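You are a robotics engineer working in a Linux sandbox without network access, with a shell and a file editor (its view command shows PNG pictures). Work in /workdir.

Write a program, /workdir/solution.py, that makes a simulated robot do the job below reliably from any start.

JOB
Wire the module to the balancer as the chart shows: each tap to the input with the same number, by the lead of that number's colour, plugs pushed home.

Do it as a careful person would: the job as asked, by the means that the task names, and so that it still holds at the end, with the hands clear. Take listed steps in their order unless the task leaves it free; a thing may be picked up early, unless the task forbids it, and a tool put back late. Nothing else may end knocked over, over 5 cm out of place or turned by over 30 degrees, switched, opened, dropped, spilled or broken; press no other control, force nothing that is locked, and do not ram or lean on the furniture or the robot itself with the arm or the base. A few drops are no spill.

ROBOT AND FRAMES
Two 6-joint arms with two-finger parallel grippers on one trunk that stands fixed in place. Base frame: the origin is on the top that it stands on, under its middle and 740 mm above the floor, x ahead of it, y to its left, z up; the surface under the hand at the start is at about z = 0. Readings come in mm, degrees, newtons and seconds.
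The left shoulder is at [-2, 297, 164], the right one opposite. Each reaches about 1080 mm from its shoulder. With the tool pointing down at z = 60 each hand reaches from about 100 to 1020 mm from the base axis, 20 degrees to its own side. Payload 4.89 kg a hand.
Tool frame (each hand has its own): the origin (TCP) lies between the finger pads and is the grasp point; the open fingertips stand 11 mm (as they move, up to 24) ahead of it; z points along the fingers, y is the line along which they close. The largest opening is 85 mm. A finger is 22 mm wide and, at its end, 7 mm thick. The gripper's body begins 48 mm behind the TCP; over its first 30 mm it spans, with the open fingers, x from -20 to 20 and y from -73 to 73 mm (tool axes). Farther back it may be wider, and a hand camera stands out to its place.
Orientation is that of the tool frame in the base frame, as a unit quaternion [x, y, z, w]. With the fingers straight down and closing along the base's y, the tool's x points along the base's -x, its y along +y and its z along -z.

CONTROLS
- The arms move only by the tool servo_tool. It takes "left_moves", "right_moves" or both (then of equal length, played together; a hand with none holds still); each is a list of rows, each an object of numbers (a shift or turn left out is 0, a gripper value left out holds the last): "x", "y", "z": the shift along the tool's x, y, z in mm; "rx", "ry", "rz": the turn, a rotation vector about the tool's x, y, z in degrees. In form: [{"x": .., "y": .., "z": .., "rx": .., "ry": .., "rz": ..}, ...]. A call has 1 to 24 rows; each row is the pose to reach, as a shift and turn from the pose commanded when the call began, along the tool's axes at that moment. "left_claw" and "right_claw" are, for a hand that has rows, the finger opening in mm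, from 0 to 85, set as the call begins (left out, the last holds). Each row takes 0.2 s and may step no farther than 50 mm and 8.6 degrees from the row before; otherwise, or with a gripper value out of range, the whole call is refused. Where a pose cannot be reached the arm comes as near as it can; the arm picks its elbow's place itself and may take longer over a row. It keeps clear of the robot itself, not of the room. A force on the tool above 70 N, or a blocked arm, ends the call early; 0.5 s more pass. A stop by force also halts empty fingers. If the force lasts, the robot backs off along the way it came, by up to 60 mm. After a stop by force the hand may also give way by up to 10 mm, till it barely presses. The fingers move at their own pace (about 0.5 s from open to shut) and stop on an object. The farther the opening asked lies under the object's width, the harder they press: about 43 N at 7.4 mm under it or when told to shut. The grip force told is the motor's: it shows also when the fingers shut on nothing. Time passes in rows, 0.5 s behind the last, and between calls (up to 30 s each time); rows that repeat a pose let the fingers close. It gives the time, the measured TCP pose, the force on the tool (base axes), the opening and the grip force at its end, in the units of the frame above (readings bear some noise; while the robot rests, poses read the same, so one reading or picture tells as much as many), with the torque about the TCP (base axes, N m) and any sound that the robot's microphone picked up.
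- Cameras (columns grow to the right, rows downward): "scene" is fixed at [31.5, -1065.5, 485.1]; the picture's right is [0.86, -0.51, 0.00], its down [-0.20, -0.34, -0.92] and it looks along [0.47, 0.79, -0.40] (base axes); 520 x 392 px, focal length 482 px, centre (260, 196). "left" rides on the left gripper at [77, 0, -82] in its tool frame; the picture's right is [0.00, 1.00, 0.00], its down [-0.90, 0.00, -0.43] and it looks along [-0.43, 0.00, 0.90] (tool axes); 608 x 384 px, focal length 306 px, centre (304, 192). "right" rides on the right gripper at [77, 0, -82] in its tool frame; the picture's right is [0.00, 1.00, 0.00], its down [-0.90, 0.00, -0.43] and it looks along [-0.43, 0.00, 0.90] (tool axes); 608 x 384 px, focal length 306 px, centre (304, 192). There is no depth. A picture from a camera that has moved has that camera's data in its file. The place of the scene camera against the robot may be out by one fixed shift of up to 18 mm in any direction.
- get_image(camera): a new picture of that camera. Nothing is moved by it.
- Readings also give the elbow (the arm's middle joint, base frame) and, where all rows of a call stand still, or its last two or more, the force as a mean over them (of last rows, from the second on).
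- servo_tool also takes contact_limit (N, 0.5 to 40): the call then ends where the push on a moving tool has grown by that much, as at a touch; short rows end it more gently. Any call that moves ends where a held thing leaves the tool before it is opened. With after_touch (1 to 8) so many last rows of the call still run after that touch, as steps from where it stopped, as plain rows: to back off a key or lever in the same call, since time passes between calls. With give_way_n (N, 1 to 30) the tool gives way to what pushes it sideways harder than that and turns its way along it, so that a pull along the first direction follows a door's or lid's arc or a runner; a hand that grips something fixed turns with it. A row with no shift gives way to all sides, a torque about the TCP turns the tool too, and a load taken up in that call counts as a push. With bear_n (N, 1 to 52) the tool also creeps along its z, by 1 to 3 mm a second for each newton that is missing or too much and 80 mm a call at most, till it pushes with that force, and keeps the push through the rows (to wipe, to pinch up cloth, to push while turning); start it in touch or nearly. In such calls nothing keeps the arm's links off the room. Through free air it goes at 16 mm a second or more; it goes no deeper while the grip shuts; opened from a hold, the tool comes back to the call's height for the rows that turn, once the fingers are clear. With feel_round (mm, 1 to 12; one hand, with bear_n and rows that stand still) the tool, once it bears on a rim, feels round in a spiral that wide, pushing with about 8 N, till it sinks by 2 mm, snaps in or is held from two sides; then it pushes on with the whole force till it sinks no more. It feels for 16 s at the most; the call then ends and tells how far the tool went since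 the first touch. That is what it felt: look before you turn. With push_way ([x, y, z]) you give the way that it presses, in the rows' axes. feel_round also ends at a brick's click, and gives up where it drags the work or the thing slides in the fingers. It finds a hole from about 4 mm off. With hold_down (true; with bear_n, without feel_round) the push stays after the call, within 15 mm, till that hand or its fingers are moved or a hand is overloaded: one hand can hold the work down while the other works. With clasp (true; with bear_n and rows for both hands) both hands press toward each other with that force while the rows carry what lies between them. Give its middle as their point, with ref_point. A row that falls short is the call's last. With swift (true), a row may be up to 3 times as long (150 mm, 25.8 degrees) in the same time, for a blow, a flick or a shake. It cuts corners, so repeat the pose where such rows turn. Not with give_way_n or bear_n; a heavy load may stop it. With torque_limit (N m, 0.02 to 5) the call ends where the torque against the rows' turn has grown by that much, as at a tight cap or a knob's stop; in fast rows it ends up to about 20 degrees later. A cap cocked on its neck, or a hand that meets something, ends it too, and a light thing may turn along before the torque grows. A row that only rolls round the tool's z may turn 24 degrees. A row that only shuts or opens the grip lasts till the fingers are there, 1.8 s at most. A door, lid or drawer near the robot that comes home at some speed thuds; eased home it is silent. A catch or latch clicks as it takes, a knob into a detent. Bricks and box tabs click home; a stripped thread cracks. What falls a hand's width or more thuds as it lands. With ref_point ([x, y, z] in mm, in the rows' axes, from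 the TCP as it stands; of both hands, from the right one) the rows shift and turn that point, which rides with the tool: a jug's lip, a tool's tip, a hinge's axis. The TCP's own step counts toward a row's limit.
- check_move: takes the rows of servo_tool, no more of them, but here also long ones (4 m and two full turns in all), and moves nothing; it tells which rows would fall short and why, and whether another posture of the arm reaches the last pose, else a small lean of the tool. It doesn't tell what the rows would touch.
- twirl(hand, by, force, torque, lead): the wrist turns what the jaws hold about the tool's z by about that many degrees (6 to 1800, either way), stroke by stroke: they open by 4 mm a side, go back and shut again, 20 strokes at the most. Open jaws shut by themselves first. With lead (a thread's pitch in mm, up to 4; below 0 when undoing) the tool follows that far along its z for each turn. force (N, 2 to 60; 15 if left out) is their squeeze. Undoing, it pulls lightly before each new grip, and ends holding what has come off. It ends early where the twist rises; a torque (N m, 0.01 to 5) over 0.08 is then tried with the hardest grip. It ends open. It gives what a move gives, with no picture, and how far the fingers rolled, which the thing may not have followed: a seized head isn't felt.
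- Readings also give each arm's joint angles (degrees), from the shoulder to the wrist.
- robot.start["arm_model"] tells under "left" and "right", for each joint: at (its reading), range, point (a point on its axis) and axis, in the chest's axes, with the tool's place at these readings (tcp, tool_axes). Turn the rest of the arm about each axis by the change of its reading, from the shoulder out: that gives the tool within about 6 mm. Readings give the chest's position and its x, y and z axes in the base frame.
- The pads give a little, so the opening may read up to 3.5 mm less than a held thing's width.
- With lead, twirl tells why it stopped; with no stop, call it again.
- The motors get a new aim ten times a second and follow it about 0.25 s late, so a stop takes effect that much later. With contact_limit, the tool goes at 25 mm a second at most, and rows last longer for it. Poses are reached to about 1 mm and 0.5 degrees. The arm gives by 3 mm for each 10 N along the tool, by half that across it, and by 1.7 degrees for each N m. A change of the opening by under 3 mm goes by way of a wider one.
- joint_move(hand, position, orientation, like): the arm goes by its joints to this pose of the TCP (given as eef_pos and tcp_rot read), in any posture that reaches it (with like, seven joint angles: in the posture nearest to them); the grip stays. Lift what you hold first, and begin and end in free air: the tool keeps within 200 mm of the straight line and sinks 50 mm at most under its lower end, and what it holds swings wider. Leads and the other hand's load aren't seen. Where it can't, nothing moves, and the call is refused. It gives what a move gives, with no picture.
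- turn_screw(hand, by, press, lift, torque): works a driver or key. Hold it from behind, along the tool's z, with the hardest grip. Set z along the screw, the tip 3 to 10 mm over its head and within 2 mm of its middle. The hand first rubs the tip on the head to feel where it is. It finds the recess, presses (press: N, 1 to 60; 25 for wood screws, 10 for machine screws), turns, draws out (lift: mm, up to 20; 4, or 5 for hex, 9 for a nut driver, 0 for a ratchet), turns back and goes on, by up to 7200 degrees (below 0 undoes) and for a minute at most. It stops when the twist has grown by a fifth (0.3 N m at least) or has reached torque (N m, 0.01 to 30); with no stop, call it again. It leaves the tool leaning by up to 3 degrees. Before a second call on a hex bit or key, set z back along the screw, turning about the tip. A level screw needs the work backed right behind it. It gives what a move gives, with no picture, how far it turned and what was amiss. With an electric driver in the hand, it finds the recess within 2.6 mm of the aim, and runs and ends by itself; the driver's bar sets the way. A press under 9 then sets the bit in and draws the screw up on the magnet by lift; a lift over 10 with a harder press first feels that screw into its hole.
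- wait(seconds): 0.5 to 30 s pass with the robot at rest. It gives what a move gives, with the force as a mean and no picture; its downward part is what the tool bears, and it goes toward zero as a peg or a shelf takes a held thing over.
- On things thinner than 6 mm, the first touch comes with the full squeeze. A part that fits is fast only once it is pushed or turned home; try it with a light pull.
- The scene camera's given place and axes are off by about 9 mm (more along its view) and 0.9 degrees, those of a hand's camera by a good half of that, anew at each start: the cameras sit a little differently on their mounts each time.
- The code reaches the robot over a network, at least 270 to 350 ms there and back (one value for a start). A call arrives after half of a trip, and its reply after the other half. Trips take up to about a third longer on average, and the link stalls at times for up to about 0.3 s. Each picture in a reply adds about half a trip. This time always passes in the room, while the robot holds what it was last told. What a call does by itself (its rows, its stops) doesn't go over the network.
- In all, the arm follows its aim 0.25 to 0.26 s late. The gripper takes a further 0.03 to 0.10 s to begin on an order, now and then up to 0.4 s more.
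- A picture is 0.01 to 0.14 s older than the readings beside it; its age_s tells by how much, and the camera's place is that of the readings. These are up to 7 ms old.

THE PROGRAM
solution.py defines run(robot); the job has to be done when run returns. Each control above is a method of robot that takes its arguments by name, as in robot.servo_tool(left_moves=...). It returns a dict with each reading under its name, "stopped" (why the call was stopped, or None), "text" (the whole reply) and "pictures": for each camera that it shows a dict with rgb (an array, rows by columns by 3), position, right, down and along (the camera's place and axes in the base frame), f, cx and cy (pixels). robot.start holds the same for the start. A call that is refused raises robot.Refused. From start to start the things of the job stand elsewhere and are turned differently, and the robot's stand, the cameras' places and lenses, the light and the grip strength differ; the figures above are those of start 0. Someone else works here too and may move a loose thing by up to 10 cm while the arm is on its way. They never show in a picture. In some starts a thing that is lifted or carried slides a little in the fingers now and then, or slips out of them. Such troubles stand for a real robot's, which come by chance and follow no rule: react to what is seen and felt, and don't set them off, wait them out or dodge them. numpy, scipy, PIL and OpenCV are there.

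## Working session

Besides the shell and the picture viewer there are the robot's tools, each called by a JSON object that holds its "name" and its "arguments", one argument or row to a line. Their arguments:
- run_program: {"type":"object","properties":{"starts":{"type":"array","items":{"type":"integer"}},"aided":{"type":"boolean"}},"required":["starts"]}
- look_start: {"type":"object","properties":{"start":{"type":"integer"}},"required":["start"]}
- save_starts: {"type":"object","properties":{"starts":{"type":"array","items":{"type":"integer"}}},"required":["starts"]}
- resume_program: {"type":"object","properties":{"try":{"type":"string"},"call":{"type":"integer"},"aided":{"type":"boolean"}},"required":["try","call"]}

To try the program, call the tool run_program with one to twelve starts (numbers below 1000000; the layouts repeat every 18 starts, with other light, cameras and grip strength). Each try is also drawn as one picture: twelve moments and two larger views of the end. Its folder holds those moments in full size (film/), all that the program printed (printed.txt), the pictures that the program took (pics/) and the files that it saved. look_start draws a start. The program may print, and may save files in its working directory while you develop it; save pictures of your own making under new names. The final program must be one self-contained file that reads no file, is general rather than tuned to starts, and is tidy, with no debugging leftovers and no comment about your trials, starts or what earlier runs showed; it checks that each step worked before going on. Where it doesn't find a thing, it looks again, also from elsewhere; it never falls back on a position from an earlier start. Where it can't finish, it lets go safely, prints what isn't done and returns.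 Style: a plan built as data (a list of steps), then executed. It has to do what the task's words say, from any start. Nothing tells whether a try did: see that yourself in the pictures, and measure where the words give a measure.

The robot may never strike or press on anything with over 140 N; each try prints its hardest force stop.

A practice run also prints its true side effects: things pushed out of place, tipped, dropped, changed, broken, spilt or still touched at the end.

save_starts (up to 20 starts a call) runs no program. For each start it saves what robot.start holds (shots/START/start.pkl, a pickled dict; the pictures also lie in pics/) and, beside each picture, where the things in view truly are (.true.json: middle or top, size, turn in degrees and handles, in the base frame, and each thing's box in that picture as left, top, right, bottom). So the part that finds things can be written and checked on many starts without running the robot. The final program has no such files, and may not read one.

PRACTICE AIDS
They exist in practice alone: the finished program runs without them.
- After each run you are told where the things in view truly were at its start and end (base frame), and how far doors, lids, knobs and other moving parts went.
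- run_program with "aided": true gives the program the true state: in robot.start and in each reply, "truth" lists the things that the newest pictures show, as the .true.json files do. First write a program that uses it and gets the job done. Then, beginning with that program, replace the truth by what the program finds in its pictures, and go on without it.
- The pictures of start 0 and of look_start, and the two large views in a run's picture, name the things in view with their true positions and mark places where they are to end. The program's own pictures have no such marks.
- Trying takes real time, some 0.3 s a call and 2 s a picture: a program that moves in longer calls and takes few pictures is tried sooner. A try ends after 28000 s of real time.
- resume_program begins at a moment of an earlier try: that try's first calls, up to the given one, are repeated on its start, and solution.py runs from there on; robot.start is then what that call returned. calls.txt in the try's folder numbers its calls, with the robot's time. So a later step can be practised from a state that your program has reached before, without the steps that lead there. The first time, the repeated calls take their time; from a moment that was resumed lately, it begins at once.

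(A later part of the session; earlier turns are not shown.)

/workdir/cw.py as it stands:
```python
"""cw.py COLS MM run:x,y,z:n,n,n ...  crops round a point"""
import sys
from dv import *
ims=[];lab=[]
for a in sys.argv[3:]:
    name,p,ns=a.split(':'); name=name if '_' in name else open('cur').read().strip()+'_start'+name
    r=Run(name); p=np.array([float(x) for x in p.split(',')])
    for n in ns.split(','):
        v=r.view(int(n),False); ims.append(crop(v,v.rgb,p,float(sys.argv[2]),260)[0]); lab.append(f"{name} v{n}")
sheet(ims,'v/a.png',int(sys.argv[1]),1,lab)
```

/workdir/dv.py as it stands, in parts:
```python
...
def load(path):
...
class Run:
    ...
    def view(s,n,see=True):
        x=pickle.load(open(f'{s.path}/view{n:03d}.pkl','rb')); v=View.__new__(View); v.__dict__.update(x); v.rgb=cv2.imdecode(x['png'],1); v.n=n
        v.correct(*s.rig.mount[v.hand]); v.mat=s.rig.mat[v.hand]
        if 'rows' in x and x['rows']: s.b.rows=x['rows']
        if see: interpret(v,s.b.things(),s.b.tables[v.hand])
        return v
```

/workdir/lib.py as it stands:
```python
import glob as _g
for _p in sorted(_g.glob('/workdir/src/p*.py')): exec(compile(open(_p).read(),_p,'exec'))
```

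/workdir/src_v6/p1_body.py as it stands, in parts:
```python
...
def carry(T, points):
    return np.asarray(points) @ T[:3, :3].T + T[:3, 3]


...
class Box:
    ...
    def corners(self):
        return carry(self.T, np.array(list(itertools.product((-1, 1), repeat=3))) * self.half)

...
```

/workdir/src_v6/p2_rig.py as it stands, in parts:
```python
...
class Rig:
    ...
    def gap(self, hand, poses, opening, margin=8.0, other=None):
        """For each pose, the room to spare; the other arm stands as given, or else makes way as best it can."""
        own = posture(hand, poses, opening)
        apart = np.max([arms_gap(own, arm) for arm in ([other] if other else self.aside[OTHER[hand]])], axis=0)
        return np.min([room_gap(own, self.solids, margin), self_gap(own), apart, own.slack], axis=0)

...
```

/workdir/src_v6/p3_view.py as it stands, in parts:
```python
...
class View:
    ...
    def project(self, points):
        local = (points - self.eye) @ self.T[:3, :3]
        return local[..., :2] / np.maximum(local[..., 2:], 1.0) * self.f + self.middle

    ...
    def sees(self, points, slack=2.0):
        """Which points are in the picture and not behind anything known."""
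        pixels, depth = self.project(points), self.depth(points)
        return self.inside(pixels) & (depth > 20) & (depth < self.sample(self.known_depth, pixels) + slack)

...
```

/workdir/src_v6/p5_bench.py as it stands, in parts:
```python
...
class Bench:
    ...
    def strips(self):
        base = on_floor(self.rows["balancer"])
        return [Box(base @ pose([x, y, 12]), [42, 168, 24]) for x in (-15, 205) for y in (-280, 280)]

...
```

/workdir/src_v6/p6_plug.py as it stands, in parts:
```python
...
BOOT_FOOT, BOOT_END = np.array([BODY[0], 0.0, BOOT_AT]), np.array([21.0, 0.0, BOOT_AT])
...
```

{"name": "run_program", "arguments": {
  "starts": [1,2,3,5,8,9,12]
}}

```text
start 1: the program ran to its end; ended at 251 s after 126 calls; force stops 0; side effects: none; picture: runs/029_start1/film.png
truly, at the start (base frame, mm): black lead middle [288.0, 301.0, 16.0]; black plug middle [430.0, 251.0, 31.0], turned 90.0 degrees; black plug middle [164.0, 235.0, 7.0], turned 8.0 degrees; brown lead middle [287.0, 331.0, 15.0]; brown plug middle [430.0, 293.0, 31.0], turned 90.0 degrees; red lead middle [269.0, 188.0, 10.0]; red plug middle [356.0, 199.0, 7.0], turned 41.0 degrees; red plug middle [151.0, 150.0, 7.0], turned -149.0 degrees; orange lead middle [298.0, 238.0, 12.0]; orange plug middle [430.0, 209.0, 31.0], turned 90.0 degrees; orange plug middle [185.0, 183.0, 31.0], turned 57.0 degrees; yellow lead middle [377.0, -319.0, 19.0]; yellow plug middle [501.0, -306.0, 7.0], turned 117.0 degrees; yellow plug middle [210.0, -309.0, 31.0], turned 90.0 degrees; green lead middle [318.0, -304.0, 11.0]; green plug middle [397.0, -316.0, 12.0], turned -63.0 degrees
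truly, at the end (base frame, mm): black lead middle [288.0, 301.0, 16.0]; black plug middle [430.0, 251.0, 31.0], turned 90.0 degrees; black plug middle [164.0, 235.0, 7.0], turned 8.0 degrees; brown lead middle [287.0, 331.0, 15.0]; brown plug middle [430.0, 293.0, 31.0], turned 90.0 degrees; brown plug middle [150.0, 283.0, 8.0], turned 55.0 degrees; red lead middle [269.0, 188.0, 10.0]; red plug middle [356.0, 199.0, 7.0], turned 41.0 degrees; red plug middle [151.0, 150.0, 7.0], turned -149.0 degrees; orange lead middle [298.0, 238.0, 12.0]; orange plug middle [430.0, 209.0, 31.0], turned 90.0 degrees; orange plug middle [185.0, 183.0, 31.0], turned 57.0 degrees; yellow lead middle [389.0, -312.0, 21.0]; yellow plug middle [522.0, -328.0, 7.0], turned 73.0 degrees; yellow plug middle [210.0, -309.0, 31.0], turned 92.0 degrees; green lead middle [326.0, -319.0, 8.0]

start 2: the program ran to its end; ended at 230 s after 122 calls; force stops 0; side effects: none; picture: runs/029_start2/film.png
truly, at the start (base frame, mm): black lead middle [402.0, 141.0, 15.0]; black plug middle [530.0, 90.0, 7.0], turned 61.0 degrees; black plug middle [236.0, 93.0, 31.0], turned 129.0 degrees; brown lead middle [255.0, 162.0, 5.0]; brown plug middle [373.0, 85.0, 10.0], turned 92.0 degrees; brown plug middle [103.0, 160.0, 7.0], turned -22.0 degrees; red lead middle [407.0, 64.0, 13.0]; red plug middle [538.0, -7.0, 8.0], turned 161.0 degrees; red plug middle [303.0, 39.0, 7.0], turned 160.0 degrees; orange lead middle [314.0, 104.0, 19.0]; orange plug middle [480.0, 59.0, 31.0], turned 90.0 degrees; orange plug middle [215.0, 50.0, 12.0], turned -87.0 degrees; yellow lead middle [413.0, -466.0, 24.0]; yellow plug middle [543.0, -459.0, 7.0], turned 5.0 degrees;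 green lead middle [275.0, -349.0, 42.0]; blue lead middle [329.0, -660.0, 5.0]
truly, at the end (base frame, mm): black lead middle [402.0, 141.0, 15.0]; black plug middle [530.0, 90.0, 7.0], turned 61.0 degrees; black plug middle [236.0, 93.0, 31.0], turned 129.0 degrees; brown lead middle [255.0, 162.0, 5.0]; brown plug middle [373.0, 85.0, 10.0], turned 92.0 degrees; brown plug middle [103.0, 160.0, 7.0], turned -22.0 degrees; red lead middle [407.0, 64.0, 13.0]; red plug middle [538.0, -7.0, 8.0], turned 161.0 degrees; red plug middle [303.0, 39.0, 7.0], turned 160.0 degrees; orange lead middle [314.0, 104.0, 19.0]; orange plug middle [480.0, 59.0, 31.0], turned 90.0 degrees; orange plug middle [215.0, 50.0, 12.0], turned -87.0 degrees; yellow lead middle [413.0, -460.0, 20.0]; yellow plug middle [542.0, -458.0, 7.0], turned 178.0 degrees; green lead middle [272.0, -351.0, 42.0]; green plug middle [326.0, -285.0, 8.0], turned -173.0 degrees

start 3: the program did not end by itself; ended at 134 s after 70 calls; force stops 0; side effects: the physics blew up; tap lead yellow is still touched; tap lead green is still touched; tap lead blue is still touched; tap lead white is still touched; pressed on the robot itself with the arm or base; picture: runs/029_start3/film.png
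truly, at the start (base frame, mm): black lead middle [446.0, 332.0, 22.0]; black plug middle [564.0, 306.0, 7.0], turned -160.0 degrees; black plug middle [260.0, 301.0, 31.0], turned 90.0 degrees; brown lead middle [403.0, 402.0, 8.0]; brown plug middle [485.0, 419.0, 8.0], turned 7.0 degrees; red lead middle [424.0, 182.0, 4.0]; red plug middle [487.0, 171.0, 10.0], turned -26.0 degrees; red plug middle [343.0, 79.0, 7.0], turned 68.0 degrees; orange lead middle [401.0, 321.0, 15.0]; orange plug middle [545.0, 285.0, 7.0], turned -176.0 degrees; orange plug middle [260.0, 259.0, 31.0], turned 89.0 degrees; yellow lead middle [406.0, -256.0, 21.0]; yellow plug middle [531.0, -272.0, 7.0], turned -167.0 degrees; yellow plug middle [223.0, -257.0, 14.0], turned -60.0 degrees; green lead middle [377.0, -213.0, 21.0]; green plug middle [541.0, -188.0, 8.0], turned -133.0 degrees

start 5: the program ran to its end; ended at 302 s after 141 calls; force stops 1, the hardest at 70 N; side effects: none; picture: runs/029_start5/film.png
truly, at the start (base frame, mm): black lead middle [320.0, 410.0, 12.0]; black plug middle [430.0, 351.0, 31.0], turned 90.0 degrees; black plug middle [210.0, 351.0, 31.0], turned 90.0 degrees; brown lead middle [383.0, 424.0, 10.0]; brown plug middle [490.0, 370.0, 7.0], turned -149.0 degrees; brown plug middle [210.0, 393.0, 31.0], turned 90.0 degrees; red lead middle [367.0, 302.0, 18.0]; red plug middle [359.0, 233.0, 8.0], turned -35.0 degrees; red plug middle [263.0, 280.0, 7.0], turned 25.0 degrees; orange lead middle [370.0, 322.0, 18.0]; orange plug middle [504.0, 297.0, 7.0], turned -111.0 degrees; orange plug middle [210.0, 309.0, 31.0], turned 90.0 degrees; yellow lead middle [271.0, -248.0, 21.0]; yellow plug middle [430.0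, -209.0, 31.0], turned 90.0 degrees; yellow plug middle [131.0, -208.0, 7.0], turned -20.0 degrees; green lead middle [272.0, -205.0, 20.0]
truly, at the end (base frame, mm): black lead middle [320.0, 410.0, 12.0]; black plug middle [430.0, 351.0, 31.0], turned 90.0 degrees; black plug middle [210.0, 351.0, 31.0], turned 90.0 degrees; brown lead middle [383.0, 424.0, 10.0]; brown plug middle [490.0, 370.0, 7.0], turned -149.0 degrees; brown plug middle [210.0, 393.0, 31.0], turned 90.0 degrees; red lead middle [367.0, 302.0, 18.0]; red plug middle [359.0, 233.0, 8.0], turned -35.0 degrees; red plug middle [263.0, 280.0, 7.0], turned 25.0 degrees; orange lead middle [370.0, 322.0, 18.0]; orange plug middle [504.0, 297.0, 7.0], turned -111.0 degrees; orange plug middle [210.0, 309.0, 31.0], turned 90.0 degrees; yellow lead middle [274.0, -267.0, 22.0]; yellow plug middle [430.0, -209.0, 31.0], turned 91.0 degrees; yellow plug middle [127.0, -257.0, 7.0], turned -43.0 degrees; green lead middle [280.0, -243.0, 20.0]

start 8: the program ran to its end; ended at 325 s after 138 calls; force stops 0; side effects: none; picture: runs/029_start8/film.png
truly, at the start (base frame, mm): black lead middle [384.0, 354.0, 13.0]; black plug middle [516.0, 309.0, 17.0], turned 27.0 degrees; black plug middle [260.0, 301.0, 31.0], turned 90.0 degrees; brown lead middle [366.0, 348.0, 12.0]; brown plug middle [482.0, 400.0, 9.0], turned -32.0 degrees; brown plug middle [186.0, 292.0, 8.0], turned 9.0 degrees; red lead middle [434.0, 221.0, 11.0]; red plug middle [530.0, 183.0, 7.0], turned -115.0 degrees; red plug middle [392.0, 196.0, 7.0], turned 104.0 degrees; orange lead middle [395.0, 260.0, 24.0]; orange plug middle [543.0, 282.0, 7.0], turned -169.0 degrees; orange plug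 middle [228.0, 237.0, 25.0], turned 0.0 degrees; yellow lead middle [418.0, -312.0, 23.0]; yellow plug middle [543.0, -281.0, 7.0], turned -149.0 degrees; yellow plug middle [260.0, -259.0, 31.0], turned 90.0 degrees; green lead middle [437.0, -207.0, 29.0]
truly, at the end (base frame, mm): black lead middle [399.0, 359.0, 16.0]; black plug middle [499.0, 298.0, 36.0], turned 7.0 degrees; black plug middle [261.0, 301.0, 31.0], turned 90.0 degrees; brown lead middle [376.0, 359.0, 15.0]; brown plug middle [494.0, 411.0, 9.0], turned -47.0 degrees; brown plug middle [201.0, 298.0, 9.0], turned 11.0 degrees; red lead middle [433.0, 221.0, 11.0]; red plug middle [529.0, 183.0, 7.0], turned -116.0 degrees; red plug middle [392.0, 197.0, 7.0], turned 105.0 degrees; orange lead middle [395.0, 259.0, 24.0]; orange plug middle [543.0, 277.0, 7.0], turned -166.0 degrees; orange plug middle [228.0, 237.0, 25.0], turned -2.0 degrees; yellow lead middle [418.0, -312.0, 23.0]; yellow plug middle [543.0, -281.0, 7.0], turned -149.0 degrees; yellow plug middle [260.0, -259.0, 31.0], turned 90.0 degrees; green lead middle [437.0, -207.0, 29.0]

start 9: the program ran to its end; ended at 169 s after 102 calls; force stops 0; side effects: none; picture: runs/029_start9/film.png
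truly, at the start (base frame, mm): black lead middle [336.0, 245.0, 16.0]; black plug middle [480.0, 201.0, 31.0], turned 90.0 degrees; black plug middle [191.0, 181.0, 8.0], turned 30.0 degrees; brown lead middle [247.0, 227.0, 16.0]; brown plug middle [363.0, 125.0, 10.0], turned 128.0 degrees; brown plug middle [116.0, 279.0, 7.0], turned -80.0 degrees; red lead middle [359.0, 116.0, 24.0]; red plug middle [523.0, 122.0, 8.0], turned 126.0 degrees; orange lead middle [370.0, 218.0, 12.0]; orange plug middle [480.0, 159.0, 31.0], turned 90.0 degrees; orange plug middle [260.0, 159.0, 31.0], turned 90.0 degrees; yellow lead middle [370.0, -418.0, 12.0]; yellow plug middle [480.0, -359.0, 31.0], turned 90.0 degrees; yellow plug middle [260.0, -359.0, 31.0], turned 90.0 degrees; green lead middle [416.0, -284.0, 18.0]; green plug middle [568.0, -338.0, 7.0], turned 108.0 degrees
truly, at the end (base frame, mm): black lead middle [336.0, 245.0, 16.0]; black plug middle [480.0, 201.0, 31.0], turned 90.0 degrees; black plug middle [191.0, 181.0, 8.0], turned 30.0 degrees; brown lead middle [247.0, 227.0, 16.0]; brown plug middle [363.0, 125.0, 10.0], turned 128.0 degrees; red lead middle [359.0, 116.0, 24.0]; red plug middle [523.0, 122.0, 8.0], turned 126.0 degrees; orange lead middle [370.0, 218.0, 12.0]; orange plug middle [480.0, 159.0, 31.0], turned 90.0 degrees; orange plug middle [260.0, 159.0, 31.0], turned 90.0 degrees; yellow lead middle [370.0, -418.0, 12.0]; yellow plug middle [480.0, -359.0, 31.0], turned 90.0 degrees; yellow plug middle [260.0, -359.0, 31.0], turned 90.0 degrees; green lead middle [416.0, -284.0, 18.0]; green plug middle [568.0, -338.0, 7.0], turned 108.0 degrees; green plug middle [316.0, -262.0, 7.0], turned -39.0 degrees

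start 12: the program ran to its end; ended at 261 s after 125 calls; force stops 0; side effects: none; picture: runs/029_start12/film.png
truly, at the start (base frame, mm): black lead middle [298.0, 507.0, 17.0]; black plug middle [480.0, 501.0, 31.0], turned 90.0 degrees; brown lead middle [354.0, 637.0, 5.0]; brown plug middle [526.0, 622.0, 7.0], turned 152.0 degrees; brown plug middle [211.0, 621.0, 7.0], turned -74.0 degrees; red lead middle [301.0, 458.0, 12.0]; red plug middle [371.0, 375.0, 7.0], turned 145.0 degrees; orange lead middle [311.0, 468.0, 21.0]; orange plug middle [480.0, 459.0, 31.0], turned 90.0 degrees; orange plug middle [214.0, 466.0, 9.0], turned -91.0 degrees; yellow lead middle [314.0, -86.0, 22.0]; yellow plug middle [480.0, -59.0, 31.0], turned 90.0 degrees; yellow plug middle [184.0, -62.0, 7.0], turned 83.0 degrees; green lead middle [333.0, 35.0, 23.0]; green plug middle [451.0, 8.0, 16.0], turned -36.0 degrees; green plug middle [192.0, 76.0, 7.0], turned 91.0 degrees
truly, at the end (base frame, mm): black lead middle [298.0, 507.0, 17.0]; black plug middle [480.0, 501.0, 31.0], turned 90.0 degrees; brown lead middle [354.0, 637.0, 5.0]; brown plug middle [526.0, 622.0, 7.0], turned 152.0 degrees; red lead middle [301.0, 458.0, 12.0]; red plug middle [371.0, 375.0, 7.0], turned 145.0 degrees; red plug middle [176.0, 407.0, 7.0], turned 4.0 degrees; orange lead middle [311.0, 468.0, 21.0]; orange plug middle [480.0, 459.0, 31.0], turned 90.0 degrees; orange plug middle [214.0, 466.0, 9.0], turned -91.0 degrees; yellow lead middle [316.0, -87.0, 20.0]; yellow plug middle [480.0, -59.0, 31.0], turned 90.0 degrees; green lead middle [336.0, 37.0, 23.0]; green plug middle [451.0, 9.0, 15.0], turned -60.0 degrees; green plug middle [194.0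, 75.0, 7.0], turned 94.0 degrees; blue lead middle [323.0, -235.0, 3.0]
```

```bash
cd /workdir; for s in 1 2 3 5 8 9 12; do echo "== $s"; grep -v "label\|study\|locate\|  fit\|module" runs/029_start$s/log.txt | cut -c1-190 | head -48; done
```

```text
== 1
58#39 free
58#39 seize hook right merit -18.21 open 32 slant 0.0 wound 43 -163 anchor None
68#42 plough
72#44     play 15 True [ 377.9 -321.2   32.4] F [  1.7 -30.9  -0.2] w 32.7 view 19
75#45     play 1 True [ 381.6 -320.3   33.5] F [ 14.3 -28.2   1.9] w 24.9
76#46     play 1 True [ 382.6 -320.6   33.5] F [ -2.3 -25.9   5.3] w 22.9
77#47     play 1 True [ 384.5 -320.7   33.9] F [  4.1 -28.    4.5] w 21.2
77#47   shut right hook 21.2
79#48     play 1 True [ 380.1 -325.7   33.8] F [-14.2 -19.6   4.8] w 31.8
80#49     play 3 True [ 381.1 -313.5   86.9] F [-0.2  0.7 -0.8] w 32.4
80#49   TROUBLE in seize : the fingers shut to 21.2 mm
80#49   TROUBLE in free : the fingers shut to 21.2 mm
80#49 PRINT wire lead: the fingers shut to 21.2 mm
100#62 connect
100#62 seize lead right merit -8.23 open 13 slant 0.0 wound 167 15 anchor None
111#67 lift
113#68    . r [ 419.8 -317.2   50.4] F [0.7, 1.0, -5.0] w 1.4 stopped in row 3 (right hand): LIMIT
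113#68   TROUBLE in lift : the plug does not come up
113#68 put_down [ 296.8 -269.1    3. ]
114#69    . r [ 420.2 -317.1   49.6] F [-2.2, -0.1, -0.1] w 1.4 stopped in row 1 (right hand): LIMIT
114#69   TROUBLE in put_down : the right hand was stopped on its way
114#69   TROUBLE in connect : the plug does not come up
114#69 PRINT wire lead: the plug does not come up
114#69 give_up
142#86 connect
142#86 seize lead right merit -8.56 open 19 slant 0.0 wound -28 24 anchor None
160#93   shut right lead 0.0
163#95   TROUBLE in seize : the fingers shut to 0.0 mm
163#95   TROUBLE in connect : the fingers shut to 0.0 mm
163#95 PRINT wire lead: the fingers shut to 0.0 mm
195#110 free
195#110 seize hook right merit -2.99 open 32 slant 12.0 wound -30 -62 anchor None
224#114 plough
228#115    . r [ 378.2 -295.2   29.9] F [0.3, 5.8, -0.4] w 31.9 stopped in row 13 (right hand): LIMIT
228#116     play 13 False [ 377.3 -294.9   30.1] F [ 0.3  5.8 -0.4] w 31.9 view 40
234#117     play 1 True [ 378.3 -294.2   31.2] F [4.3 7.  0.5] w 23.1
235#118     play 1 True [ 381.4 -294.    30.3] F [-3.2  7.4  2.4] w 22.1
236#119     play 1 True [ 378.1 -292.7   30.5] F [-13.2  13.1   5.2] w 8.0
236#119   shut right hook 8.0
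239#120     play 1 True [ 377.1 -292.    30.8] F [0.7 0.1 0. ] w 31.9
240#121     play 3 True [ 382.4 -309.5   83.8] F [-0.7 -1.2  0.5] w 31.9
240#121   TROUBLE in seize : the fingers shut to 8.0 mm
240#121   TROUBLE in free : the fingers shut to 8.0 mm
240#121 PRINT wire lead: the fingers shut to 8.0 mm
240#121 RESULT green NOT freed
242#123     play 5 True [400.4 368.7 380. ] F [-0.1 -0.6  0. ] w 85.2 view 41
247#125     play 8 True [ 398.8 -368.6  380.1] F [ 0.1 -0.7  0.5] w 31.9 view 42
250#126     play 1 True [ 398.8 -368.6  380. ] F [ 0.4 -0.7  0.2] w 85.3
== 2
67#40 free
67#40 seize hook left merit -14.97 open 32 slant 15.57 wound 1 -7 anchor None
88#49    . l [ 214.5 -435.3   43.6] F [0.1, -0.3, 0.1] w 31.4 stopped in row 3 (left hand): LIMIT
91#51   TROUBLE in seize : the fingers met something on the way in
91#51   TROUBLE in free : the fingers met something on the way in
91#51 PRINT wire lead: the fingers met something on the way in
109#62 free
109#62 seize hook left merit -34.82 open 32 slant 15.57 wound 1 -9 anchor None
130#71    . l [ 213.4 -425.3   41.5] F [1.2, -0.2, 1.0] w 31.6 stopped in row 5 (left hand): LIMIT
132#73   TROUBLE in seize : the fingers met something on the way in
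132#73   TROUBLE in free : the fingers met something on the way in
132#73 PRINT wire lead: the fingers met something on the way in
150#84 free
150#84 seize hook left merit -22.56 open 32 slant 15.57 wound 1 6 anchor None
168#90    . l [ 213.6 -436.4   36.8] F [-1.3, -0.7, 0.2] w 31.1 stopped in row 5 (left hand): LIMIT
171#92   TROUBLE in seize : the fingers met something on the way in
171#92   TROUBLE in free : the fingers met something on the way in
171#92 PRINT wire lead: the fingers met something on the way in
189#103 free
189#103 seize hook left merit -22.85 open 32 slant 15.57 wound 1 -5 anchor None
208#110 plough
212#111    . l [ 205.9 -456.5   28.2] F [-3.1, 21.4, 3.9] w 32.0 stopped in row 13 (left hand): LIMIT
212#112     play 13 False [ 205.8 -457.2   28.1] F [-3.1 21.4  3.9] w 32.0 view 34
214#113     play 1 True [ 207.8 -457.2   28.4] F [ 0.7 19.5  3.1] w 23.2
215#114     play 1 True [ 210.2 -456.4   28. ] F [-3.7 19.1  1.6] w 21.7
216#115     play 1 True [ 213.5 -456.8   26.9] F [ 3.7 18.8  0.8] w 7.4
216#115   shut left hook 7.4
218#116     play 1 True [ 210.9 -451.4   27.5] F [-12.2   5.5   4.1] w 30.5
220#117     play 3 True [ 223.  -453.3   81.8] F [0.8 0.5 0.4] w 32.4
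220#117   TROUBLE in seize : the fingers shut to 7.4 mm
220#117   TROUBLE in free : the fingers shut to 7.4 mm
220#117 PRINT wire lead: the fingers shut to 7.4 mm
220#117 RESULT yellow NOT freed
225#119     play 22 True [399.6 367.1 378.1] F [-0.3  0.6  0.2] w 32.4 view 35
227#120     play 1 True [399.7 367.1 378. ] F [-0.1  0.3  0.1] w 85.3
229#122     play 6 True [ 401.7 -370.2  378. ] F [ 0.  -0.3  0.2] w 85.2 view 36
229#122 cpu 43.1 MB 203
== 3
68#39 free
68#39 seize hook right merit -0.2 open 32 slant 0.0 wound -153 16 anchor None
83#44 plough
87#45    . r [ 422.9 -336.2   31.7] F [-4.6, -13.3, 2.3] w 31.8 stopped in row 14 (right hand): LIMIT
87#46     play 15 False [ 422.9 -336.9   31.8] F [ -4.6 -13.3   2.3] w 31.8 view 19
89#47     play 1 True [ 422.8 -336.7   31.9] F [ -3.3 -12.8   3.9] w 22.2
90#48     play 1 True [ 427.  -337.6   32.2] F [ -7.8 -15.3   4.6] w 22.2
91#49     play 1 True [ 428.7 -337.5   31.7] F [ -2.4 -16.3   2.5] w 8.0
91#49   shut right hook 8.0
94#50     play 1 True [ 427.2 -341.2   31.8] F [-3.9 -5.8  0.4] w 31.7
95#51     play 3 True [ 430.8 -330.5   86.9] F [ 0.2  0.8 -0.1] w 32.1
95#51   TROUBLE in seize : the fingers shut to 8.0 mm
95#51   TROUBLE in free : the fingers shut to 8.0 mm
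95#51 PRINT wire lead: the fingers shut to 8.0 mm
112#62 free
112#62 seize hook right merit -3.04 open 32 slant 12.0 wound -153 13 anchor None
132#69 plough
134#70    . r [ 455.8 -348.8  277.7] F [-76190908.2, 3986022.0, -10842661.9] w 4.8 the left upper arm leant on something, up to 463975 N stopped in row 1: the simulation cannot go on
== 5
102#51 free
102#51 seize hook left merit -17.71 open 32 slant 12.0 wound -18 -10 anchor [ 429.9 -251.2   40. ]
114#54 plough
118#55    . l [ 148.8 -261.1   27.6] F [-4.9, 12.4, 5.7] w 32.5 stopped in row 12 (left hand): LIMIT
118#56     play 13 False [ 148.6 -260.4   27.3] F [-4.9 12.4  5.7] w 32.5 view 22
120#57     play 1 True [ 150.6 -260.5   28.1] F [-0.1 11.6  5.9] w 22.2
121#58     play 1 True [ 152.7 -259.8   28.1] F [-6.2 14.9  6.8] w 21.4
123#59     play 1 True [ 153.8 -260.4   28.3] F [-5.7 12.8  6.7] w 6.1
123#59   shut left hook 6.1
125#60     play 1 True [ 152.8 -257.6   28.2] F [-0.3  2.1  1.2] w 32.5
126#61     play 3 True [ 156.7 -276.9   81.2] F [-0.1  0.8  0.1] w 32.5
126#61   TROUBLE in seize : the fingers shut to 6.1 mm
126#61   TROUBLE in free : the fingers shut to 6.1 mm
126#61 PRINT wire lead: the fingers shut to 6.1 mm
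158#77 free
158#77 seize hook left merit -29.68 open 32 slant 0.0 wound -17 174 anchor [ 429.9 -251.2   40. ]
168#80    . l [ 160.  -227.4   36.3] F [-0.6, -0.4, 0.8] w 31.4 stopped in row 5 (left hand): LIMIT
170#82   TROUBLE in seize : the fingers met something on the way in
170#82   TROUBLE in free : the fingers met something on the way in
170#82 PRINT wire lead: the fingers met something on the way in
202#97 free
202#97 seize hook left merit -31.11 open 32 slant 25.89 wound -16 175 anchor [ 429.9 -251.2   40. ]
218#101 plough
221#103     play 12 True [ 157.1 -260.4   33.2] F [-6.8 10.8 -1.5] w 31.3 view 33
223#104     play 1 True [ 158.2 -261.5   32.9] F [-3.9  7.2 -2.6] w 21.3
224#105     play 1 True [ 161.1 -261.    33.6] F [-6.   9.7 -0.9] w 21.3
225#106     play 1 True [ 162.6 -263.    34.9] F [-4.1  3.5  0.1] w 6.2
225#106   shut left hook 6.2
227#107     play 1 True [ 159.3 -260.8   36.3] F [-6.6  8.8  3.7] w 33.6
229#108     play 3 True [ 174.3 -240.6   83.4] F [-0.4  0.2  0.4] w 32.1
229#108   TROUBLE in seize : the fingers shut to 6.2 mm
229#108   TROUBLE in free : the fingers shut to 6.2 mm
229#108 PRINT wire lead: the fingers shut to 6.2 mm
264#123 free
264#123 seize hook right merit -24.78 open 32 slant 25.89 wound -6 -179 anchor [ 429.9 -251.2   40. ]
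282#129 plough
286#131     play 15 True [ 157.8 -262.5   34.6] F [-6.1 10.   0.1] w 32.4 view 39
290#132     play 1 True [ 158.7 -263.6   35.4] F [-3.3  5.8  2.1] w 22.1
291#133     play 1 True [ 162.5 -263.1   34.3] F [-6.8  7.9  1.2] w 22.1
292#134     play 1 True [ 162.9 -264.8   34.1] F [-5.4  5.3  0.3] w 8.1
292#134   shut right hook 8.1
294#135    . r [ 157.3 -261.5   34.3] F [-2.8, 3.3, 1.0] w 29.0 stopped in row 1 (right hand): the force on the tool passed its limit at 70 N (the readings are from after the stop)
294#135     play 1 False [ 157.5 -262.2   34.6] F [-2.8  3.3  1. ] w 29.0
295#136     play 3 True [ 168.4 -240.9   83.9] F [-0.5  0.3 -0.2] w 28.6
295#136   TROUBLE in seize : the fingers shut to 8.1 mm
295#136   TROUBLE in free : the fingers shut to 8.1 mm
295#136 PRINT wire lead: the fingers shut to 8.1 mm
295#136 RESULT white NOT freed
== 8
79#47 free
79#47 seize hook left merit -0.47 open 32 slant 0.0 wound -5 -16 anchor [259.3 300.2  40. ]
113#52 plough
117#54     play 15 True [530.8 316.3  32.3] F [ 3.4 29.4 -1.5] w 32.5 view 23
120#55     play 1 True [527.5 315.7  31.7] F [-8.3 29.5  1.8] w 24.7
121#56     play 1 True [525.6 315.7  32. ] F [ 4.  27.5  0.8] w 22.1
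122#57     play 1 True [525.  315.7  32.2] F [ 1.8 27.4  0. ] w 22.1
122#57   shut left hook 22.1
125#58     play 1 True [527.6 317.8  31.7] F [10.2 -0.9 -3.3] w 30.8
126#59     play 3 True [525.1 307.4  85.9] F [-0.8  0.1  0. ] w 31.8
126#59   TROUBLE in seize : the fingers shut to 22.1 mm
126#59   TROUBLE in free : the fingers shut to 22.1 mm
126#59 PRINT wire lead: the fingers shut to 22.1 mm
143#70 free
143#70 seize hook right merit -2.81 open 32 slant 0.0 wound -21 -18 anchor [259.3 300.2  40. ]
171#76 plough
174#78     play 13 True [530.6 318.5  33.1] F [-1.3 10.7  0.7] w 32.5 view 29
177#79     play 1 True [529.3 318.3  33.5] F [-6.4  7.8  2.7] w 24.0
178#80     play 1 True [526.4 317.2  33.4] F [0.5 7.7 1.9] w 22.9
180#81     play 1 True [526.9 315.1  31.3] F [ 1.  -0.1 -0.9] w 6.1
180#81   shut right hook 6.1
181#82     play 1 True [529.  314.8  33.3] F [ 4.2 -1.   3.1] w 32.3
182#83     play 3 True [527.4 315.1  86.9] F [0.2 0.2 0.2] w 32.3
182#83   TROUBLE in seize : the fingers shut to 6.1 mm
182#83   TROUBLE in free : the fingers shut to 6.1 mm
182#83 PRINT wire lead: the fingers shut to 6.1 mm
203#94 free
203#94 seize hook right merit -2.78 open 32 slant 0.0 wound -60 -2 anchor [259.3 300.2  40. ]
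238#100 plough
241#102     play 12 True [532.  311.1  31.2] F [ 0.   6.  -0.3] w 32.4 view 35
243#103     play 1 True [531.7 310.9  31.6] F [-1.3  3.1  0.5] w 22.5
244#104     play 1 True [528.8 310.6  33.1] F [4.4 3.2 2.5] w 21.6
246#105     play 1 True [527.  310.7  32.3] F [1.1 2.5 1.3] w 7.2
246#105   shut right hook 7.2
247#106     play 1 True [529.3 310.2  34.2] F [5.  0.5 4.9] w 33.7
249#107     play 3 True [526.2 309.8  86.5] F [-0.2 -0.7  0.5] w 32.3
249#107   TROUBLE in seize : the fingers shut to 7.2 mm
249#107   TROUBLE in free : the fingers shut to 7.2 mm
249#107 PRINT wire lead: the fingers shut to 7.2 mm
273#118 free
273#118 seize hook left merit -0.43 open 32 slant 0.0 wound -80 11 anchor [259.3 300.2  40. ]
299#125 plough
303#127     play 15 True [531.1 311.5  31.7] F [0.4 5.7 0. ] w 32.4 view 41
306#128     play 1 True [532.  310.4  31.9] F [1.4 1.2 0.4] w 22.4
307#129     play 1 True [527.3 309.6  32.6] F [2.3 0.2 2.5] w 22.2
309#130     play 1 True [526.2 310.3  32.2] F [ 1.2  1.4 -0.7] w 6.0
309#130   shut left hook 6.0
310#131     play 1 True [528.1 309.3  32.9] F [ 5.3 -0.1  2. ] w 32.0
== 9
55#39 free
55#39 seize hook right merit -19.78 open 32 slant 24.0 wound 73 -56 anchor [ 259.7 -443.7   40. ]
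67#44    . r [ 530.9 -377.6   42.4] F [0.8, -0.4, 1.2] w 32.0 stopped in row 4 (right hand): LIMIT
69#46   TROUBLE in seize : the fingers met something on the way in
69#46   TROUBLE in free : the fingers met something on the way in
69#46 PRINT wire lead: the fingers met something on the way in
84#57 free
84#57 seize hook right merit -27.7 open 32 slant 0.0 wound 67 -49 anchor [ 259.7 -443.7   40. ]
98#63    . r [ 532.  -404.    36.4] F [0.2, -0.2, -0.2] w 32.5 stopped in row 5 (right hand): LIMIT
100#65   TROUBLE in seize : the fingers met something on the way in
100#65   TROUBLE in free : the fingers met something on the way in
100#65 PRINT wire lead: the fingers met something on the way in
116#76 free
116#76 seize hook right merit -11.69 open 32 slant 25.89 wound 59 -44 anchor [ 259.7 -443.7   40. ]
124#78    . r [ 526.9 -374.5   50.1] F [0.0, 0.8, 1.2] w 32.1 stopped in row 1 (right hand): LIMIT
126#80   TROUBLE in seize : the fingers met something on the way in
126#80   TROUBLE in free : the fingers met something on the way in
126#80 PRINT wire lead: the fingers met something on the way in
144#91 free
144#91 seize hook right merit -28.7 open 32 slant 0.0 wound 60 -40 anchor [ 259.7 -443.7   40. ]
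160#97    . r [ 531.6 -393.1   35.6] F [0.1, 0.1, -0.1] w 31.6 stopped in row 5 (right hand): LIMIT
162#99   TROUBLE in seize : the fingers met something on the way in
162#99   TROUBLE in free : the fingers met something on the way in
162#99 PRINT wire lead: the fingers met something on the way in
162#99 RESULT blue NOT freed
169#102 cpu 41.14 MB 207
== 12
60#42 free
60#42 seize hook right merit -5.63 open 32 slant 10.0 wound -19 -150 anchor None
84#46 plough
87#48     play 13 True [424.5   2.8  28.6] F [ 0.1 -4.6  0.9] w 32.1 view 20
90#49     play 1 True [424.3   3.8  28.3] F [-0.4 -2.5  0.3] w 22.1
90#50     play 1 True [428.2   3.7  28.2] F [-3.9 -1.3 -0.4] w 21.6
92#51     play 1 True [428.8   3.   27.7] F [-1.8 -2.1  0.3] w 6.7
92#51   shut right hook 6.7
93#52     play 1 True [427.4   4.   28. ] F [-3.6 -0.1 -0.2] w 32.5
95#53     play 3 True [420.7   4.1  83. ] F [ 0.1  0.5 -0.6] w 32.0
95#53   TROUBLE in seize : the fingers shut to 6.7 mm
95#53   TROUBLE in free : the fingers shut to 6.7 mm
95#53 PRINT wire lead: the fingers shut to 6.7 mm
113#66 free
113#66 seize hook right merit -5.72 open 32 slant 10.0 wound -22 -152 anchor None
130#69    . r [427.3 -32.5  27.1] F [0.0, -0.3, -0.3] w 32.1 stopped in row 5 (right hand): LIMIT
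130#69 plough
133#71     play 12 True [422.7   3.2  28.3] F [-3.6 -0.8 -0.7] w 31.3 view 27
135#72     play 1 True [423.7   3.2  28.9] F [-1.2 -2.1  0. ] w 21.4
136#73     play 1 True [427.8   2.8  28.6] F [-4.  -0.9  1.3] w 21.4
138#74     play 1 True [428.6   3.   28.3] F [-1.9 -2.1  0.5] w 6.8
138#74   shut right hook 6.8
139#75     play 1 True [428.1   3.2  28.3] F [-4.2 -0.7  0.4] w 32.2
140#76     play 3 True [420.2   3.   82.9] F [ 0.2 -0.3 -0.1] w 32.1
140#76   TROUBLE in seize : the fingers shut to 6.8 mm
140#76   TROUBLE in free : the fingers shut to 6.8 mm
140#76 PRINT wire lead: the fingers shut to 6.8 mm
165#91 free
165#91 seize hook left merit -11.0 open 32 slant 0.0 wound 173 8 anchor None
190#93    . l [430.4 -44.7  49.1] F [-2.4, 0.1, 3.5] w 32.3 stopped in row 1 (left hand): LIMIT
193#95   TROUBLE in seize : the fingers met something on the way in
193#95   TROUBLE in free : the fingers met something on the way in
193#95 PRINT wire lead: the fingers met something on the way in
216#108 free
216#108 seize hook right merit -10.73 open 32 slant 0.0 wound -23 -158 anchor None
239#113 plough
243#115     play 15 True [428.    1.3  31.4] F [ 0.8 -5.5  0.5] w 32.1 view 40
247#116     play 1 True [426.7   2.1  31. ] F [-2.3 -1.8  1.2] w 22.0
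248#117     play 1 True [430.4   2.6  31.6] F [-3.1 -1.5 -0.3] w 22.0
249#118     play 1 True [431.4   2.8  31.4] F [-3.  -0.4  0.2] w 6.4
249#118   shut right hook 6.4
250#119     play 1 True [429.8   3.3  31.4] F [-7.6  1.3  0.9] w 33.8
252#120     play 3 True [431.2   3.   86.5] F [ 0.1  0.3 -0.8] w 32.6
252#120   TROUBLE in seize : the fingers shut to 6.4 mm
252#120   TROUBLE in free : the fingers shut to 6.4 mm
252#120 PRINT wire lead: the fingers shut to 6.4 mm
252#120 RESULT green NOT freed
253#122     play 4 True [396.6 369.5 378.7] F [ 0.3 -0.1  0.2] w 85.0 view 41
```

```bash
cd /workdir && python3 cw.py 5 55 1:393,-326,17:19,40 2:228,-470,10:34 3:449,-328,10:19 5:177,-262,12:22,33 8:515,317,20:23,29 12:447,-1,15:20,27
```

```text
(no output)
```

View /workdir/v/a.png

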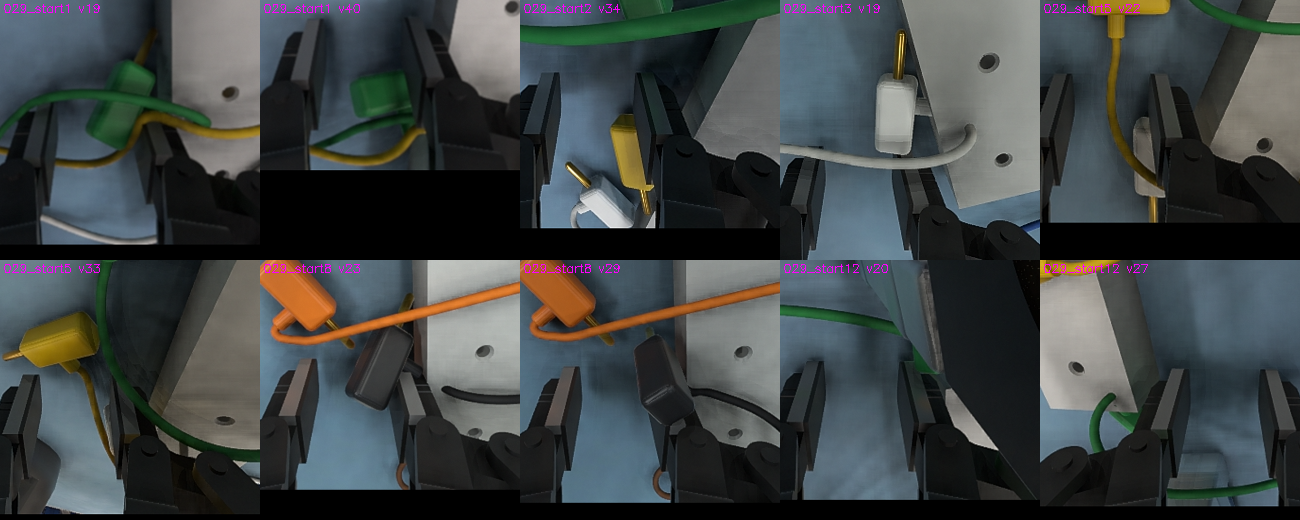

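```bash
cd /workdir && cat > t41.py <<'E'
from dv import *
import sys
ims=[]
for name,n,p in (('029_start2',34,(228,-470,12)),('029_start8',23,(515,317,17)),('029_start5',22,(165,-262,12))):
    r=Run(name); v=r.view(n,False); im=cv2.resize(v.rgb,None,fx=4,fy=4,interpolation=cv2.INTER_CUBIC)
    im=np.uint8(255*(im/255.)**0.65)
    fits=[]; f=open(f'runs/{name}/fits.pkl','rb')
    try:
        while 1: fits.append(pickle.load(f))
    except EOFError: pass
    T=[x for x in fits if max(x['views'])<n][-1]['T']
    for s in r.b.strips():
        if s.gap(np.array(p,float))<40:
            C=s.corners()
            for a,b in itertools.combinations(range(8),2):
                if bin(a^b).count('1')==1:
                    P=np.linspace(C[a],C[b],30); ok=v.sees(P,0); 
                    for q in v.project(P)[ok]: cv2.circle(im,tuple(np.int32(q*4+2)),1,(0,255,255),-1)
    for q in v.project(carry(T,np.array([[0,0,z] for z in np.linspace(-16,34,11)]+[BOOT_END]))): cv2.circle(im,tuple(np.int32(q*4+2)),3,(255,0,255),-1)
    c=np.int32(v.project(np.array(p,float))*4); im=cv2.copyMakeBorder(im,600,600,600,600,0)[c[1]+600-280:c[1]+600+280,c[0]+600-250:c[0]+600+250].copy(); ims.append(im)
cv2.imwrite('v/a.png',np.hstack(ims)[...,::-1])
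E
python3 t41.py
```

```text
Traceback (most recent call last):
  File "/workdir/t41.py", line 17, in <module>
    P=np.linspace(C[a],C[b],30); ok=v.sees(P,0);
                                    ~~~~~~^^^^^
  File "/workdir/src/p3_view.py", line 52, in sees
    return self.inside(pixels) & (depth > 20) & (depth < self.sample(self.known_depth, pixels) + slack)
                                                                     ^^^^^^^^^^^^^^^^
AttributeError: 'View' object has no attribute 'known_depth'
```

View /workdir/v/a.png

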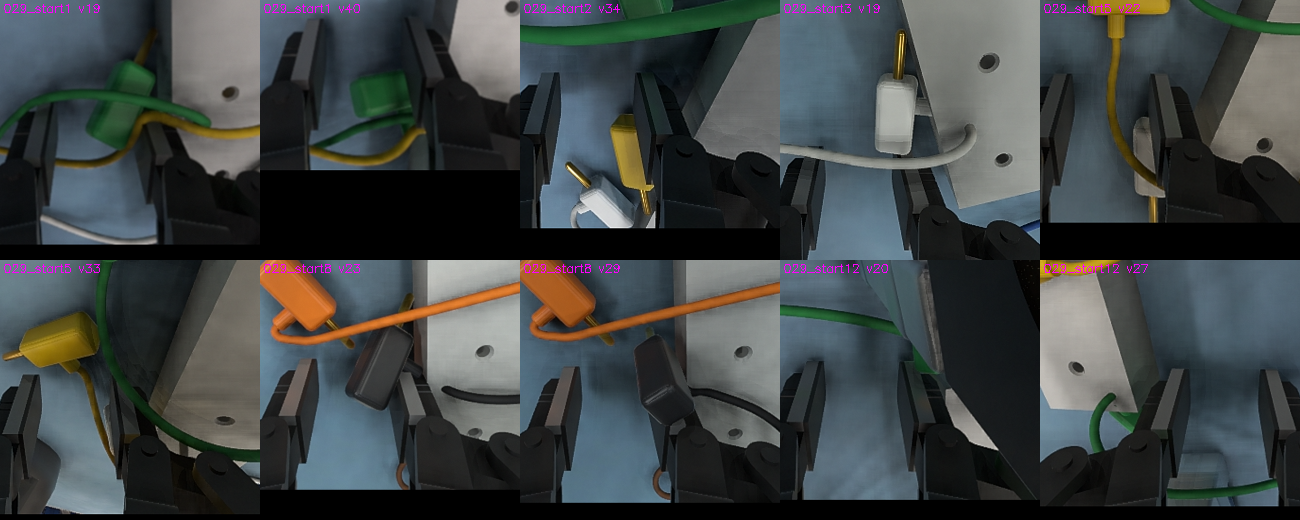

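```bash
cd /workdir && sed -i 's/ok=v.sees(P,0); /ok=v.depth(P)>20/' t41.py && python3 t41.py
```

```text
(no output)
```

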